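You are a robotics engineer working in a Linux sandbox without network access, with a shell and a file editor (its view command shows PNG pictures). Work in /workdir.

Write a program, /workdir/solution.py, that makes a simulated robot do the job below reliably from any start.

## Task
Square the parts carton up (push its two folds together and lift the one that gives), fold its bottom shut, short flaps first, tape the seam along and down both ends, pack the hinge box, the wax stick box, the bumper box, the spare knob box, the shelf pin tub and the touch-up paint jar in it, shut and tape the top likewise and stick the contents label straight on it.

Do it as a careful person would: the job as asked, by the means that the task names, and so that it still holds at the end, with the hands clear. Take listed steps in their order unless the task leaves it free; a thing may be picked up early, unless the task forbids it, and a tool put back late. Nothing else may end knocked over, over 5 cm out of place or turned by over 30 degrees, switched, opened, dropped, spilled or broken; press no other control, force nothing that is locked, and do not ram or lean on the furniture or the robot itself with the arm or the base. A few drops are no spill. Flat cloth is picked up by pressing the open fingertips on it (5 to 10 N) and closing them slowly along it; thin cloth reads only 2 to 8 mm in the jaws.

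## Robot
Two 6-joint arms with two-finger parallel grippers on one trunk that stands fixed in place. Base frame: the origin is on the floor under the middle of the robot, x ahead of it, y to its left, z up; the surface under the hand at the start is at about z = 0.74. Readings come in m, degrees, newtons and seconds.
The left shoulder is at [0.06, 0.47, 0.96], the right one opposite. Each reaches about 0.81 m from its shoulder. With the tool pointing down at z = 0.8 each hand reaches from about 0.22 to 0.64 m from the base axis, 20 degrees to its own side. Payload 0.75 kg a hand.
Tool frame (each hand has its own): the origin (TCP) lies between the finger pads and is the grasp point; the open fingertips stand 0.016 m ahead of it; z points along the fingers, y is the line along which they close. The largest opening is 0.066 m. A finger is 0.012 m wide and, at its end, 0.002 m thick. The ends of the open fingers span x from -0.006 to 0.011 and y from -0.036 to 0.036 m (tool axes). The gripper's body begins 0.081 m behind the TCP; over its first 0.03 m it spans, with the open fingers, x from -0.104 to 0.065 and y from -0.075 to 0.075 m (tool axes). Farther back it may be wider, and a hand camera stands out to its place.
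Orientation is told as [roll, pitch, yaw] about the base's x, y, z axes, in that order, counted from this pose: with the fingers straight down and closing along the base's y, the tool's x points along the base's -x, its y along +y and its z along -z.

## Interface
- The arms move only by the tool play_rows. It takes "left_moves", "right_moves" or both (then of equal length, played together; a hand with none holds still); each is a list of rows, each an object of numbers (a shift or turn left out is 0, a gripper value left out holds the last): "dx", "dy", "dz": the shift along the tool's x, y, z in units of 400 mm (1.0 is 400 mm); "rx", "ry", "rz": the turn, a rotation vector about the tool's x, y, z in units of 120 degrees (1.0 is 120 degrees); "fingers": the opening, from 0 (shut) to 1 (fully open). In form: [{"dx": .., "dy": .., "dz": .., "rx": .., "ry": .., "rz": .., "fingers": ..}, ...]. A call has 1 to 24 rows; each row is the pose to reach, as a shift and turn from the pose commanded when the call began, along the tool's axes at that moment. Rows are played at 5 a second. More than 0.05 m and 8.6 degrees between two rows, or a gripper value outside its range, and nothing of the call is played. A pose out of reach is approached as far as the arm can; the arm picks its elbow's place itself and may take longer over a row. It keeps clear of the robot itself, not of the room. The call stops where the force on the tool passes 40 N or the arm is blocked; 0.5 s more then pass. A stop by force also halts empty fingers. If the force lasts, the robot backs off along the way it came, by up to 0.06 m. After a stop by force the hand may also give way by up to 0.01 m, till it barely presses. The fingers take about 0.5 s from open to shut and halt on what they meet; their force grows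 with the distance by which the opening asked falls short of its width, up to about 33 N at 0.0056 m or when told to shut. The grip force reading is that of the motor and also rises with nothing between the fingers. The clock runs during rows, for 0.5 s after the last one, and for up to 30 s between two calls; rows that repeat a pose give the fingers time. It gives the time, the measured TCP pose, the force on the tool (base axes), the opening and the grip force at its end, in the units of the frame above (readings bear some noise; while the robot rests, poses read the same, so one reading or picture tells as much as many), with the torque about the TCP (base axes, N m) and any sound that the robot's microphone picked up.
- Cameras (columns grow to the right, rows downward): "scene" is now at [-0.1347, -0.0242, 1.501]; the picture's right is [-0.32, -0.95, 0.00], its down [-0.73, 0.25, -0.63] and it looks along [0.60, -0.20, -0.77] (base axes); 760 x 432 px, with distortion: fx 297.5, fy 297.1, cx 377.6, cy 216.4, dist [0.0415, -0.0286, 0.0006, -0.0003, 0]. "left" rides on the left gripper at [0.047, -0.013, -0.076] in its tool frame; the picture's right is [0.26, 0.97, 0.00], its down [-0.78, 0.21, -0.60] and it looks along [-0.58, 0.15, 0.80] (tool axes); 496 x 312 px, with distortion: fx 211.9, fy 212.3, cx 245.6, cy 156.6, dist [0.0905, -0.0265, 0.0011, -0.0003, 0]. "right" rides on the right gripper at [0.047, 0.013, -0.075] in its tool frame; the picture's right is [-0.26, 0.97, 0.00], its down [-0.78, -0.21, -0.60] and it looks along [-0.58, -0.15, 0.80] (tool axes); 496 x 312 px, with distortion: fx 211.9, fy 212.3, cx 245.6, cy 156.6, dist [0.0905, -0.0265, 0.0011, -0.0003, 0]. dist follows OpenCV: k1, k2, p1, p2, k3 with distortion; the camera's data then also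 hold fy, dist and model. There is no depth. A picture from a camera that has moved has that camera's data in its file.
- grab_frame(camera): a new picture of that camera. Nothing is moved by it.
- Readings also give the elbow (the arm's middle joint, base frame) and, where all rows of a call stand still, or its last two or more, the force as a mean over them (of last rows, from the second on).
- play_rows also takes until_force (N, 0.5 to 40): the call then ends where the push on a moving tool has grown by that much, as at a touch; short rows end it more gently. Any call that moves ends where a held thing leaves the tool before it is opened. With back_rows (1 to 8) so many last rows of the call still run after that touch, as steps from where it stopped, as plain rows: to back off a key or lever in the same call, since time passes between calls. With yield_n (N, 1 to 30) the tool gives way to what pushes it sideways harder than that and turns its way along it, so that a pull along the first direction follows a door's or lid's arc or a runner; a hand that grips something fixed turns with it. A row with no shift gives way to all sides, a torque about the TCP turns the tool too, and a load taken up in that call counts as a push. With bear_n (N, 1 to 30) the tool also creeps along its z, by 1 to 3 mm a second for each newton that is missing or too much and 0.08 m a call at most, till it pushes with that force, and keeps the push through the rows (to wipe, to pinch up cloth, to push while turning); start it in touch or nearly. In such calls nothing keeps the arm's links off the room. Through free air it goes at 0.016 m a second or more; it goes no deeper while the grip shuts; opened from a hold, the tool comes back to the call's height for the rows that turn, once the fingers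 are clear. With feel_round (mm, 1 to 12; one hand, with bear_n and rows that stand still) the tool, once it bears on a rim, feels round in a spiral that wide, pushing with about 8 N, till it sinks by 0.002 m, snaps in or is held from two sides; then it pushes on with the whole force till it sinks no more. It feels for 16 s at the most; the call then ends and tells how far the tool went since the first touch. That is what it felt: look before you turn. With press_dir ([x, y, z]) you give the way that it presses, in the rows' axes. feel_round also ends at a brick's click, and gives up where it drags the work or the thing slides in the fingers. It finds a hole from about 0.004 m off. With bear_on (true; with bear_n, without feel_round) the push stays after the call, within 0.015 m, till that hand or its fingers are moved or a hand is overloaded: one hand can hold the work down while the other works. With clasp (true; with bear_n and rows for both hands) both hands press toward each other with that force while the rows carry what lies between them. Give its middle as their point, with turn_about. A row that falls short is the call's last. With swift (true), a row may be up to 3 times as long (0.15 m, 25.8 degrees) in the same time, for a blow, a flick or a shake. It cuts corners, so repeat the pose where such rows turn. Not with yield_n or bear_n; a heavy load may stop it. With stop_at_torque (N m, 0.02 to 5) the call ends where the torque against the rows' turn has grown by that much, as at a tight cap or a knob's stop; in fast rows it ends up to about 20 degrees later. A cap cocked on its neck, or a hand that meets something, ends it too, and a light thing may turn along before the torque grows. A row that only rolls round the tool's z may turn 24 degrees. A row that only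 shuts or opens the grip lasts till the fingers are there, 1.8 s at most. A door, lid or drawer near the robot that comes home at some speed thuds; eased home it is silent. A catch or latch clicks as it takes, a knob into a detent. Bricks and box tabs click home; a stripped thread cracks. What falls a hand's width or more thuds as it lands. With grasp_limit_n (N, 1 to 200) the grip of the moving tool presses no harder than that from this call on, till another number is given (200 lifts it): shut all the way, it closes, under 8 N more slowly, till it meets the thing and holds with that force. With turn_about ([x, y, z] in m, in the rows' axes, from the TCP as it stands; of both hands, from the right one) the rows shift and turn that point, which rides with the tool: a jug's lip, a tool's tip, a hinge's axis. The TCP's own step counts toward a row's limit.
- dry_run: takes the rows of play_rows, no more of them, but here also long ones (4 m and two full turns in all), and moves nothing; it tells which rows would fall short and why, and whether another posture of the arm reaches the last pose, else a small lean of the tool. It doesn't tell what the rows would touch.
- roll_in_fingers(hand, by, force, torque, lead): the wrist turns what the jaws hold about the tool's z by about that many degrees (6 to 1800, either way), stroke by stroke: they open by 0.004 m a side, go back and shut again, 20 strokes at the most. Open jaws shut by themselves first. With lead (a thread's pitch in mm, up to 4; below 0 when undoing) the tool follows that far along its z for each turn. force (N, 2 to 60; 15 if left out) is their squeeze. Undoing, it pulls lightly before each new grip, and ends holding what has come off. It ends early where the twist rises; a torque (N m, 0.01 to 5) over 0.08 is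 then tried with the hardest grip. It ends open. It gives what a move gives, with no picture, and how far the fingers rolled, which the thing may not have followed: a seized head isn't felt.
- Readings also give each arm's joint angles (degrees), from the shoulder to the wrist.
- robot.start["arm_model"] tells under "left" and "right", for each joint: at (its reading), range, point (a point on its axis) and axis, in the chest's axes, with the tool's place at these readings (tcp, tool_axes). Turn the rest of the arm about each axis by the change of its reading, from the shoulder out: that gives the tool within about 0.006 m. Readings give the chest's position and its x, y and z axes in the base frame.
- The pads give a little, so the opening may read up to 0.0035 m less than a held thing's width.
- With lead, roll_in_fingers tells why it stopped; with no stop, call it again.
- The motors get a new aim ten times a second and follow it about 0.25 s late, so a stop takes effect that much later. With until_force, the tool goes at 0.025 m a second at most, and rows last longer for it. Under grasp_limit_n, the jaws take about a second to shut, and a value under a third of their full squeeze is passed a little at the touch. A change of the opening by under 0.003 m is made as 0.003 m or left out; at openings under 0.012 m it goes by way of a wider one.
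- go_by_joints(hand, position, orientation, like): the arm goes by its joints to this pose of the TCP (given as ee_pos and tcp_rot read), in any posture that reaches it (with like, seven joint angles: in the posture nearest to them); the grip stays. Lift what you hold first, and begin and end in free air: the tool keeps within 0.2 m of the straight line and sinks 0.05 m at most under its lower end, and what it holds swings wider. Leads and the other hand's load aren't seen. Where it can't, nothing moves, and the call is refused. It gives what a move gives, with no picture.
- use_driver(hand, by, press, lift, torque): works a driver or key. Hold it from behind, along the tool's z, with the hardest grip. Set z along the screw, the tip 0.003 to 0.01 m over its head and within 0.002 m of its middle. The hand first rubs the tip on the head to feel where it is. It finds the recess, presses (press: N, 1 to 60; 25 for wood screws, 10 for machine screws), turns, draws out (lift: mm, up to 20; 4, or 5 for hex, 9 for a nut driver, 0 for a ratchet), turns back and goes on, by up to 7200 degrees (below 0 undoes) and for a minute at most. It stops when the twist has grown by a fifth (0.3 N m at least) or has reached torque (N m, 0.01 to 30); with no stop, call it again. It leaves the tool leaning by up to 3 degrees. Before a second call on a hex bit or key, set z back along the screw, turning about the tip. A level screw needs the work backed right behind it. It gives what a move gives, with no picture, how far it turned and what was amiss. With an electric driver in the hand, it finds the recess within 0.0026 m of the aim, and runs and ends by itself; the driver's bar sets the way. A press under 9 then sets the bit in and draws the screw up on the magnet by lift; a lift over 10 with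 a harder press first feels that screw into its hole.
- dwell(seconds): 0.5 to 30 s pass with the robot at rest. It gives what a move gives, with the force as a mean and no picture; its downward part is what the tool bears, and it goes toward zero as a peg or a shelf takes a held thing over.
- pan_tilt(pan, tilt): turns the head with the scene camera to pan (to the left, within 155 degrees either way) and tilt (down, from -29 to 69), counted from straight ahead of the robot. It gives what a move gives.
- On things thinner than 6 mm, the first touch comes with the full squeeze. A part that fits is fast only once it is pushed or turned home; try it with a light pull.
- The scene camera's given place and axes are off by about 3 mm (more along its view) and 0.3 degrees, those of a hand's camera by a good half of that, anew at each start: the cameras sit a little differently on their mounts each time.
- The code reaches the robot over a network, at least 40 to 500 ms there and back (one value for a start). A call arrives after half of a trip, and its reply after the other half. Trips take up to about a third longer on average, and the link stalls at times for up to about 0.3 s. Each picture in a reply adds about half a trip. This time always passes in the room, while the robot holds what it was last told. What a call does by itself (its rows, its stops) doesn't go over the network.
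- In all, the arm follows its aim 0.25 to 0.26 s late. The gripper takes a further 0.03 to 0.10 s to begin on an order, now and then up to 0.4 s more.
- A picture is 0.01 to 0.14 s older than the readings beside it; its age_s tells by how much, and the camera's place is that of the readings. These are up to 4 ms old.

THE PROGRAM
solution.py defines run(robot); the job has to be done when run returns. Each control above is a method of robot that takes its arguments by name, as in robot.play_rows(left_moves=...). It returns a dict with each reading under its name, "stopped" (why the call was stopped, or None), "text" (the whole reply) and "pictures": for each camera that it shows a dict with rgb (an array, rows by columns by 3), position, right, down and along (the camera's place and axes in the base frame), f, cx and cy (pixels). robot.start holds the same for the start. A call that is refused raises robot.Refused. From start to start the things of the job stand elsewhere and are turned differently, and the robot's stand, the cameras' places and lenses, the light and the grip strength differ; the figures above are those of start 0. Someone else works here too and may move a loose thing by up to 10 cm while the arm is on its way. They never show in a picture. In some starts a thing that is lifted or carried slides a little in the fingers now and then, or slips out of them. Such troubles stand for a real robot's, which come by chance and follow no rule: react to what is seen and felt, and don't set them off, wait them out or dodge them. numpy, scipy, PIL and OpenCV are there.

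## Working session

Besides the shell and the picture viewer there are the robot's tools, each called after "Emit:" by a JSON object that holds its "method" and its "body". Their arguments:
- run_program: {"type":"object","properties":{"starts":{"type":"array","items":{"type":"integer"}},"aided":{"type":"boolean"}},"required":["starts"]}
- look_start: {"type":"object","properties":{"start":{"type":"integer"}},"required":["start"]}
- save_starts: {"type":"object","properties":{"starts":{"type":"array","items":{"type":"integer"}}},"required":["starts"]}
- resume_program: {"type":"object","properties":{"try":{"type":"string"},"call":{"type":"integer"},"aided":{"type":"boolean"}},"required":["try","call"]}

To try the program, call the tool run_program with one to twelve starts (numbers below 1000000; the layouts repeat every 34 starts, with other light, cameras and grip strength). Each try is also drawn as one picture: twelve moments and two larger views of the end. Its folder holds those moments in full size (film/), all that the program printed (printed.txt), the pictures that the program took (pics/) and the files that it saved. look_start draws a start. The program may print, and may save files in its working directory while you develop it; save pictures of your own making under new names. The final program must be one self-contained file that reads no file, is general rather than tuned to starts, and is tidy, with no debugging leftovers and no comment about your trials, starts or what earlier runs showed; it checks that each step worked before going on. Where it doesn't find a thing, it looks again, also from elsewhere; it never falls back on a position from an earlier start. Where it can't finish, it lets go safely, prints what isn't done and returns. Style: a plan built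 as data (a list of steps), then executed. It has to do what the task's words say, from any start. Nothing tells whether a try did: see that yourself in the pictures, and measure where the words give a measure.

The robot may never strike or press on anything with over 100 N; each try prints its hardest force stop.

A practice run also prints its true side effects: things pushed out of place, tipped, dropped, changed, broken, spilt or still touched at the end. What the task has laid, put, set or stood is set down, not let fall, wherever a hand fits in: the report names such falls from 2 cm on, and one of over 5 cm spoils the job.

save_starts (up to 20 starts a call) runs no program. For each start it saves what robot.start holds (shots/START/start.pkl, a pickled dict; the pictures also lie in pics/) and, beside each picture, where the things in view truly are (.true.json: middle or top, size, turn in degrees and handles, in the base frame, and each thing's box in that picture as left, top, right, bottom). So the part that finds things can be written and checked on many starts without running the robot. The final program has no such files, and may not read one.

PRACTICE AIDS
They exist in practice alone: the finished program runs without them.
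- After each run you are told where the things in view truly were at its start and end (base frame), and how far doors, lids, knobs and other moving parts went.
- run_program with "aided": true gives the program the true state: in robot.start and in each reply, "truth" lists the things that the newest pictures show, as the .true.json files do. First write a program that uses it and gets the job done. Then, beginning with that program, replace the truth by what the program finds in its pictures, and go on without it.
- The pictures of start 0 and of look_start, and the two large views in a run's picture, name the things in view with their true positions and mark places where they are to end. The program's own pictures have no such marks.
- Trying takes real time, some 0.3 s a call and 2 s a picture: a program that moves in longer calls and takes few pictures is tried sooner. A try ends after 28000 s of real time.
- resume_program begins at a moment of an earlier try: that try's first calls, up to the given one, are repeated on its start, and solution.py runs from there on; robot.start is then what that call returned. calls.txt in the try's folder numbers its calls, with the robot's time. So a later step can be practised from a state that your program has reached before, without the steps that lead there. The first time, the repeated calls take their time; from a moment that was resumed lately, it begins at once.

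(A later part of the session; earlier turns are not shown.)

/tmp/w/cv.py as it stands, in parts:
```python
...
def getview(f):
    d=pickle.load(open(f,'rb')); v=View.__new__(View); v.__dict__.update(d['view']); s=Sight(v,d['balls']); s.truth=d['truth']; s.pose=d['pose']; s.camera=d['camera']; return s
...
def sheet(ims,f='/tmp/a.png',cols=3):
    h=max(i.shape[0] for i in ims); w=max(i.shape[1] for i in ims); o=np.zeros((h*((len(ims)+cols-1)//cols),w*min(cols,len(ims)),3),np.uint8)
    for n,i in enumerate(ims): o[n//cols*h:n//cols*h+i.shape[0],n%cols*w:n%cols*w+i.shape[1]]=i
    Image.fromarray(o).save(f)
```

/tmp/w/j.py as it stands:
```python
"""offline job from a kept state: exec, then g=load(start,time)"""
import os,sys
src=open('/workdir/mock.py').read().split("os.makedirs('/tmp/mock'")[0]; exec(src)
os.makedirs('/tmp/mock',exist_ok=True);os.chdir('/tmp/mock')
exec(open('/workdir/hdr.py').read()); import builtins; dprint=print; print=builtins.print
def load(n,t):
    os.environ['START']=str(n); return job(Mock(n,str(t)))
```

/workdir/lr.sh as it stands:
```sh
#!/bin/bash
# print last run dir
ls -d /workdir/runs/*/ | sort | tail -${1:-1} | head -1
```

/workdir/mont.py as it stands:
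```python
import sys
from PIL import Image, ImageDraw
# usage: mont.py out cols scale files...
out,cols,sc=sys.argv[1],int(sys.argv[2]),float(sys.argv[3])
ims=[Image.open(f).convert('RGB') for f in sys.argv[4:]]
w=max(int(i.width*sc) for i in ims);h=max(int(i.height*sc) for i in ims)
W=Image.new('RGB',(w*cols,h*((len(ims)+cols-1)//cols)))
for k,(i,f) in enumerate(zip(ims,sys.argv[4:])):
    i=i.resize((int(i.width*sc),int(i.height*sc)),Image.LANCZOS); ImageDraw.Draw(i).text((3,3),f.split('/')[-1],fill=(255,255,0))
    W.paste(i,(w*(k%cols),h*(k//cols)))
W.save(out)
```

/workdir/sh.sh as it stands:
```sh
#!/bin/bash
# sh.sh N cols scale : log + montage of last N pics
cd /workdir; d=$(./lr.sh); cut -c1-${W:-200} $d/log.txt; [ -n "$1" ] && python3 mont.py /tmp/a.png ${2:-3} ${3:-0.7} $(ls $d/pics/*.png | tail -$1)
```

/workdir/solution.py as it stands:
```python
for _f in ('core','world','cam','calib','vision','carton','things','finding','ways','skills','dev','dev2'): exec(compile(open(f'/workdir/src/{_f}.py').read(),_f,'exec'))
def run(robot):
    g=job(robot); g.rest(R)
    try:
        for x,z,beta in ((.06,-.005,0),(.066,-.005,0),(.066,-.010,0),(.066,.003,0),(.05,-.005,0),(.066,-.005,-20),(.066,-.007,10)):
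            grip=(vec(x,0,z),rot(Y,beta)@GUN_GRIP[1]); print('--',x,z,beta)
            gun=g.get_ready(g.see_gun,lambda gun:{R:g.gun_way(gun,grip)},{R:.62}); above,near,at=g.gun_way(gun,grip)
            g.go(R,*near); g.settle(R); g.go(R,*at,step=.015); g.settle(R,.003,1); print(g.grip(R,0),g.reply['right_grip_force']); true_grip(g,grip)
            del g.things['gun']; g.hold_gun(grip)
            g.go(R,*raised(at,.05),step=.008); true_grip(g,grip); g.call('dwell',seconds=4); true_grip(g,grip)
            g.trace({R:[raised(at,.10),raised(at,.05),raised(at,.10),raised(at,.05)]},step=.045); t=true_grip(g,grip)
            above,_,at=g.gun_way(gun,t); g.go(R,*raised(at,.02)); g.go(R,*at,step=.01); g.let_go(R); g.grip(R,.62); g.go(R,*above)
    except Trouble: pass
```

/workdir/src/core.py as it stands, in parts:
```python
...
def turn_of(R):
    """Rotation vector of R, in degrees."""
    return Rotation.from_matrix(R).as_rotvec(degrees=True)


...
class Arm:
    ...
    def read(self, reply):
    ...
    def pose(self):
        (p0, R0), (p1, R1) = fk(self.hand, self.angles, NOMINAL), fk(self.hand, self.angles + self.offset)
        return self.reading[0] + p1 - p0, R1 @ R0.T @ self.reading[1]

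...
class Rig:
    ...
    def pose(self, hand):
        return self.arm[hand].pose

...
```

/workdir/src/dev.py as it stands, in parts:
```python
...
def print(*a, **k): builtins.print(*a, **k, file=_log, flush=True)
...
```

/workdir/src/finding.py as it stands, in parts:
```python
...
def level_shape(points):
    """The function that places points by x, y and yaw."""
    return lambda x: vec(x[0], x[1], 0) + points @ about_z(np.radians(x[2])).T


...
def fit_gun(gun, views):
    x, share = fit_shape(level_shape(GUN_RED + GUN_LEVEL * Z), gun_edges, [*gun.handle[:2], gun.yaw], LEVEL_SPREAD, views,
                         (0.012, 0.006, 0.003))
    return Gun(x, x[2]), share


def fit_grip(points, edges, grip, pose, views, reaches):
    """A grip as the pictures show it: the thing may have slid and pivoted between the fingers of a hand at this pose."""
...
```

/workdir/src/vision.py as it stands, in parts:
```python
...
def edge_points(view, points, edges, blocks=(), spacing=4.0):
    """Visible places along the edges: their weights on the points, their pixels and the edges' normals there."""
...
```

Emit:
{"method": "resume_program", "body": {"try": "079_start5", "call": 311, "aided": true}}

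```text
start 5: the program ran to its end; ended at 837 s after 99 calls; force stops 3, the hardest at 41 N; side effects: none; picture: runs/080_start5/film.png
truly, at the start (base frame, m): parts carton middle [0.435, -0.283, 0.742], turned -98.0 degrees; hinge box middle [0.349, 0.115, 0.76], turned 85.0 degrees; parts carton inside top [0.391, -0.276, 0.828], turned -98.0 degrees; wax stick box middle [0.358, -0.03, 0.751], turned 105.0 degrees; bumper box middle [0.633, 0.079, 0.75], turned 10.0 degrees; spare knob box middle [0.427, -0.01, 0.76], turned 77.0 degrees; shelf pin tub middle [0.508, 0.094, 0.757], turned 37.0 degrees; touch-up paint jar middle [0.442, 0.076, 0.761], turned 1.0 degrees; contents label middle [0.52, -0.04, 0.815], turned -107.0 degrees; parts carton left bottom flap middle [0.351, -0.235, 0.749], turned to 0.0 degrees (shut 90.0, open 0.0); parts carton front bottom flap middle [0.342, -0.269, 0.742], turned to 0.0 degrees (shut 90.0, open 0.0); parts carton left wall middle [0.44, -0.248, 0.749], turned to 2.0 degrees (shut 90.0, open 0.0); parts carton back bottom flap middle [0.318, -0.438, 0.752], turned to 0.0 degrees (shut 90.0, open 0.0); parts carton back wall middle [0.411, -0.451, 0.752], turned to 178.0 degrees (shut 90.0, open 0.0); parts carton left top flap middle [0.529, -0.261, 0.749], turned to 0.0 degrees (shut 90.0, open 0.0); green light lead middle [0.396, 0.22, 0.743]
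truly, at the end (base frame, m): parts carton middle [0.279, -0.176, 0.876], turned -64.0 degrees; hinge box middle [0.34, 0.496, 0.76], turned 0.0 degrees; wax stick box middle [0.337, 0.689, 0.751], turned -180.0 degrees; bumper box middle [0.46, 0.597, 0.75], turned 0.0 degrees; spare knob box middle [0.46, 0.317, 0.76], turned 90.0 degrees; shelf pin tub middle [0.402, 0.401, 0.757], turned 37.0 degrees; touch-up paint jar middle [0.339, 0.315, 0.761], turned 1.0 degrees; contents label middle [0.52, -0.04, 0.815], turned -107.0 degrees; parts carton back bottom flap middle [0.407, -0.117, 0.956], turned to 48.8 degrees (shut 90.0, open 0.0); parts carton left bottom flap middle [0.323, -0.069, 0.925], turned to 88.1 degrees (shut 90.0, open 0.0); parts carton front bottom flap middle [0.308, -0.162, 0.956], turned to 48.3 degrees (shut 90.0, open 0.0); parts carton back wall middle [0.437, -0.103, 0.876], turned to 91.1 degrees (shut 90.0, open 0.0); red tape gun middle [0.627, -0.672, 0.769], turned -1.0 degrees; parts carton left wall middle [0.305, -0.03, 0.876], turned to 88.9 degrees (shut 90.0, open 0.0); parts carton right bottom flap middle [0.393, -0.21, 0.925], turned to 88.1 degrees (shut 90.0, open 0.0); parts carton back top flap middle [0.437, -0.103, 0.783], turned to -0.8 degrees (shut 90.0, open 0.0)
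truly, parts that move: parts carton left bottom flap turns from 90 (shut) to 0 (open) degrees: 0 at the start, 0 to 138.1 on the way, 88.1 at the end; parts carton front bottom flap turns from 90 (shut) to 0 (open) degrees: 0 at the start, 0 to 85.6 on the way, 48.3 at the end; parts carton left wall turns from 90 (shut) to 0 (open) degrees: 2 at the start, 2 to 89.9 on the way, 88.9 at the end; parts carton back bottom flap turns from 90 (shut) to 0 (open) degrees: 0 at the start, 0 to 85.9 on the way, 48.8 at the end; parts carton back wall turns from 90 (shut) to 0 (open) degrees: 178 at the start, 90.1 to 178 on the way, 91.1 at the end; parts carton left top flap turns from 90 (shut) to 0 (open) degrees: 0 at the start, 0 to 1.2 on the way, 1.2 at the end; parts carton back top flap turns from 90 (shut) to 0 (open) degrees: -1.3 at the start, -1.3 to 2 on the way, -0.8 at the end; parts carton right wall turns from 90 (shut) to 0 (open) degrees: 88.2 at the start, 87.9 to 89.8 on the way, 88.9 at the end
```

```bash
cd /workdir && W=150 ./sh.sh | grep -v see | sed 's/   true  //' | tr '\n' ' ' | sed 's/--/\n--/g; s/  */ /g'
```

```text
-- 0.06 -0.005 0 0.0219 23.1 [ 0.054 0. -0.0049] [ 0. -0.1 -0. ] [ 0.0505 0. -0.0071] [ -0. -15.5 0. ] [ 0.0504 0. -0.0073] [ 0. -15. 0.] [ 0.0498 0. -0.0073] [ 0. -19.7 -0. ] 
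-- 0.066 -0.005 0 >> 342 ['stopped in row 5 (right hand): the force on the tool passed its limit at 41 N (the readings are from after the stop); the commanded pose i 0.0 14.3 [0.0618 0. 0.0408] [ 0. -3.8 0. ] [0.0524 0. 0.058 ] [ 0. -1.2 0. ] [0.0521 0. 0.058 ] [-0. -1.2 0. ] [0.0527 0. 0.0611] [ 0. -1.3 -0. ] 
-- 0.066 -0.01 0 >> 358 ['stopped in row 4 (right hand): the force on the tool passed its limit at 41 N (the readings are from after the stop); the commanded pose i 0.0 14.4 [0.0624 0. 0.0403] [-0. -4.3 -0. ] [0.0484 0. 0.0446] [-0. -0.1 0. ] [0.0488 0. 0.0462] [-0. -0.2 0. ] [0.0504 0. 0.0581] [ 0. -0.9 -0. ] 
-- 0.066 0.003 0 0.0218 23.0 [0.0561 0. 0.0043] [ 0. 0. -0.] [0.0558 0. 0.0042] [-0. -0.9 0. ] [0.0561 0. 0.0048] [ 0. -0.3 0. ] [0.0549 0. 0.0043] [ 0. -3.9 0. ] 
-- 0.05 -0.005 0 0.0219 23.4 [ 0.0464 0. -0.0057] [-0. 0.1 0. ] [ 0.0438 0. -0.0082] [ 0. -14.9 -0. ] [ 0.0435 0. -0.008 ] [ 0. -14.9 0. ] [ 0.0429 0. -0.0082] [ 0. -19.7 0. ] 
-- 0.066 -0.005 -20 >> 405 ['stopped in row 3 (right hand): the force on the tool passed its limit at 40 N (the readings are from after the stop); the commanded pose i 0.0 14.2 [0.0619 0. 0.038 ] [ 0. -24.2 -0. ] [0.0534 0. 0.0593] [ -0. -21.4 0. ] [0.053 0. 0.0592] [ -0. -21.5 0. ] [0.0531 0. 0.0631] [ -0. -21.8 0. ] 
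-- 0.066 -0.007 10 
```

```bash
cd /workdir && sed -i 's/for x,z,beta in .*/for x,z,beta in ((.058,0,0),(.058,.004,0),(.058,.008,0),(.058,.013,0),(.058,.018,0),(.07,.008,0),(.074,.013,0),(.058,-.010,0),(.058,.006,15),(.058,.006,-15)):/' solution.py && sed -i 's/gun=g.get_ready(g.see_gun,/gun=g.get_ready(see,/; s/^    try:/    def see(): g.gun=fit_gun(g.see_gun(),[g.look(R),g.look("scene")])[0]; check(g,"tape gun",g.gun); return g.gun\n    try:/' solution.py && python3 lint.py
```

```text
no attribute sum return errors(x), {camera: sum(g.sum() > 12 for g, shot in zip(good, shots) if s
lint done
```

Emit:
{"method": "resume_program", "body": {"try": "079_start5", "call": 311, "aided": true}}

```text
start 5: the program ran to its end; ended at 674 s after 17 calls; force stops 0; side effects: none; picture: runs/081_start5/film.png
truly, at the start (base frame, m): parts carton middle [0.435, -0.283, 0.742], turned -98.0 degrees; hinge box middle [0.349, 0.115, 0.76], turned 85.0 degrees; parts carton inside top [0.391, -0.276, 0.828], turned -98.0 degrees; wax stick box middle [0.358, -0.03, 0.751], turned 105.0 degrees; bumper box middle [0.633, 0.079, 0.75], turned 10.0 degrees; spare knob box middle [0.427, -0.01, 0.76], turned 77.0 degrees; shelf pin tub middle [0.508, 0.094, 0.757], turned 37.0 degrees; touch-up paint jar middle [0.442, 0.076, 0.761], turned 1.0 degrees; contents label middle [0.52, -0.04, 0.815], turned -107.0 degrees; parts carton left bottom flap middle [0.351, -0.235, 0.749], turned to 0.0 degrees (shut 90.0, open 0.0); parts carton front bottom flap middle [0.342, -0.269, 0.742], turned to 0.0 degrees (shut 90.0, open 0.0); parts carton left wall middle [0.44, -0.248, 0.749], turned to 2.0 degrees (shut 90.0, open 0.0); parts carton back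 bottom flap middle [0.318, -0.438, 0.752], turned to 0.0 degrees (shut 90.0, open 0.0); parts carton back wall middle [0.411, -0.451, 0.752], turned to 178.0 degrees (shut 90.0, open 0.0); parts carton left top flap middle [0.529, -0.261, 0.749], turned to 0.0 degrees (shut 90.0, open 0.0); green light lead middle [0.396, 0.22, 0.743]
truly, at the end (base frame, m): parts carton middle [0.279, -0.176, 0.876], turned -64.0 degrees; hinge box middle [0.34, 0.496, 0.76], turned 0.0 degrees; wax stick box middle [0.337, 0.689, 0.751], turned -180.0 degrees; bumper box middle [0.46, 0.597, 0.75], turned 0.0 degrees; spare knob box middle [0.46, 0.317, 0.76], turned 90.0 degrees; shelf pin tub middle [0.402, 0.401, 0.757], turned 37.0 degrees; touch-up paint jar middle [0.339, 0.315, 0.761], turned 1.0 degrees; contents label middle [0.52, -0.04, 0.815], turned -107.0 degrees; red tape gun middle [0.575, -0.664, 0.769], turned 4.0 degrees; parts carton back bottom flap middle [0.407, -0.117, 0.956], turned to 48.8 degrees (shut 90.0, open 0.0); parts carton left bottom flap middle [0.323, -0.069, 0.925], turned to 88.1 degrees (shut 90.0, open 0.0); parts carton front bottom flap middle [0.308, -0.162, 0.956], turned to 48.3 degrees (shut 90.0, open 0.0); parts carton back wall middle [0.437, -0.103, 0.876], turned to 91.1 degrees (shut 90.0, open 0.0); parts carton left wall middle [0.305, -0.03, 0.876], turned to 88.9 degrees (shut 90.0, open 0.0); parts carton right bottom flap middle [0.393, -0.21, 0.925], turned to 88.1 degrees (shut 90.0, open 0.0); parts carton back top flap middle [0.437, -0.103, 0.783], turned to -0.8 degrees (shut 90.0, open 0.0)
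truly, parts that move: parts carton left bottom flap turns from 90 (shut) to 0 (open) degrees: 0 at the start, 0 to 88.1 on the way, 88.1 at the end; parts carton front bottom flap turns from 90 (shut) to 0 (open) degrees: 0 at the start, 0 to 48.3 on the way, 48.3 at the end; parts carton left wall turns from 90 (shut) to 0 (open) degrees: 2 at the start, 2 to 88.9 on the way, 88.9 at the end; parts carton back bottom flap turns from 90 (shut) to 0 (open) degrees: 0 at the start, 0 to 48.8 on the way, 48.8 at the end; parts carton back wall turns from 90 (shut) to 0 (open) degrees: 178 at the start, 91.1 to 178 on the way, 91.1 at the end; parts carton left top flap turns from 90 (shut) to 0 (open) degrees: 0 at the start, 0 to 1.2 on the way, 1.2 at the end; parts carton right bottom flap turns from 90 (shut) to 0 (open) degrees: 88.1 at the start, 88.1 to 88.1 on the way, 88.1 at the end; parts carton back top flap turns from 90 (shut) to 0 (open) degrees: -0.8 at the start, -0.8 to -0.8 on the way, -0.8 at the end
```

```bash
cd /workdir && W=150 ./sh.sh | grep -v see | sed 's/   true  //' | tr '\n' ' ' | sed 's/--/\n--/g; s/  */ /g; s/-\?0\. //g'; grep see $(./lr.sh)/log.txt | sed -n 3,8p
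```

```text
-- 0.058 0 0 0.0218 22.6 [0.0513 0.0013] [ -0.1 ] >> 332 ['stopped in row 9 (right hand): the held thing left the tool; the commanded pose is now the measured one'] #325 see tape gun [-3.  2.] -2 [0.83 1.  ]
#327 see tape gun [-8. -2.] -0 []
```

```bash
cd /workdir && ls runs/081_start5/views runs/079_start5/views | tr '\n' ' ' | tail -c 200; cat > /tmp/w/t4.py <<'E'
exec(open('/tmp/w/cv.py').read())
ims=[]
def pts(im,v,P,E,k,c):
    for t,pairs in E(v,P):
        w,at,n=edge_points(v,P,pairs)
        for p in at: cv2.circle(im,tuple((((p+.5)*k-.5)*16).astype(int).tolist()),20,c,-1,cv2.LINE_AA,4)
v=getview('/workdir/runs/081_start5/views/0326r.pkl'); t=v.truth['red tape gun']; print(t)
G0=Gun(t['handles'][0],t['yaw']); F,sh=fit_gun(G0,[v]); print(F.handle,F.yaw,sh)
im=v.rgb.copy(); pts(im,v,level_shape(GUN_RED+GUN_LEVEL*Z)([*G0.handle[:2],G0.yaw]),gun_edges,1,(0,255,255)); pts(im,v,level_shape(GUN_RED+GUN_LEVEL*Z)([*F.handle[:2],F.yaw]),gun_edges,1,(0,255,0)); ims.append(im)
v=getview('/workdir/runs/079_start5/views/0350r.pkl'); pose=v.pose[R]
grip,sh=fit_grip(GUN_RED,gun_edges,GUN_GRIP,pose,[v],(.012,.006,.003)); print(grip[0],turn_of(grip[1]@GUN_GRIP[1].T),sh)
im=v.rgb.copy(); pts(im,v,pose[0]+(GUN_RED-grip[0])@grip[1]@pose[1].T,gun_edges,1,(0,255,0)); ims.append(im)
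sheet(ims)
E
python3 /tmp/w/t4.py
```

```text
s.pkl 0305s.pkl 0315s.pkl 0316s.pkl 0319s.pkl 0326s.pkl 0333s.pkl 0338s.pkl 0341r.pkl 0350r.pkl 0353s.pkl 0356s.pkl  runs/081_start5/views: 0320s.pkl 0321r.pkl 0322s.pkl 0325s.pkl 0326r.pkl 0327s.pkl {'name': 'red tape gun', 'centre': [0.578, -0.651, 0.769], 'size': [0.307, 0.125, 0.058], 'yaw': 1.0, 'tilt': 0, 'foot_top_z': [0.74, 0.798], 'handles': [[0.485, -0.669, 0.769]]}
[ 0.4773 -0.671   0.769 ] 0.7274058617765993 0.72
[ 0.0546  0.     -0.0109] [  0.     -54.6535   0.    ] 0.6097560975609756
```

View /tmp/a.png

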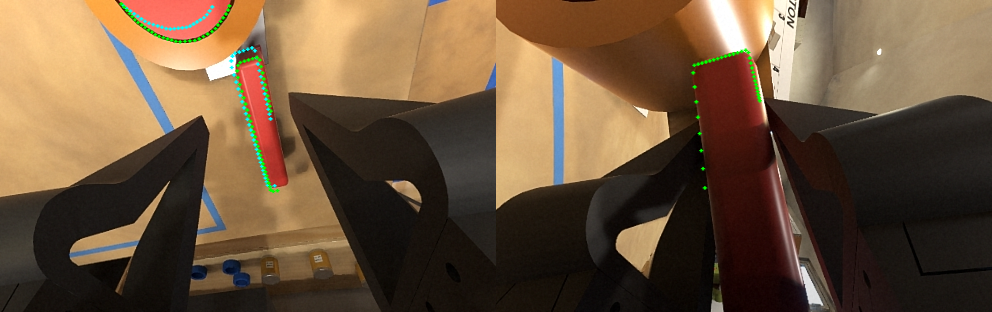

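```bash
cd /workdir; wc -l src/*.py
```

```text
    10 src/calib.py
   169 src/cam.py
   109 src/carton.py
   436 src/core.py
    87 src/dev.py
    67 src/dev2.py
   168 src/finding.py
   140 src/old_skills.py
   483 src/skills.py
    72 src/steps0.py
    51 src/steps1.py
   116 src/things.py
   161 src/vision.py
   139 src/ways.py
   253 src/world.py
  2461 total
```

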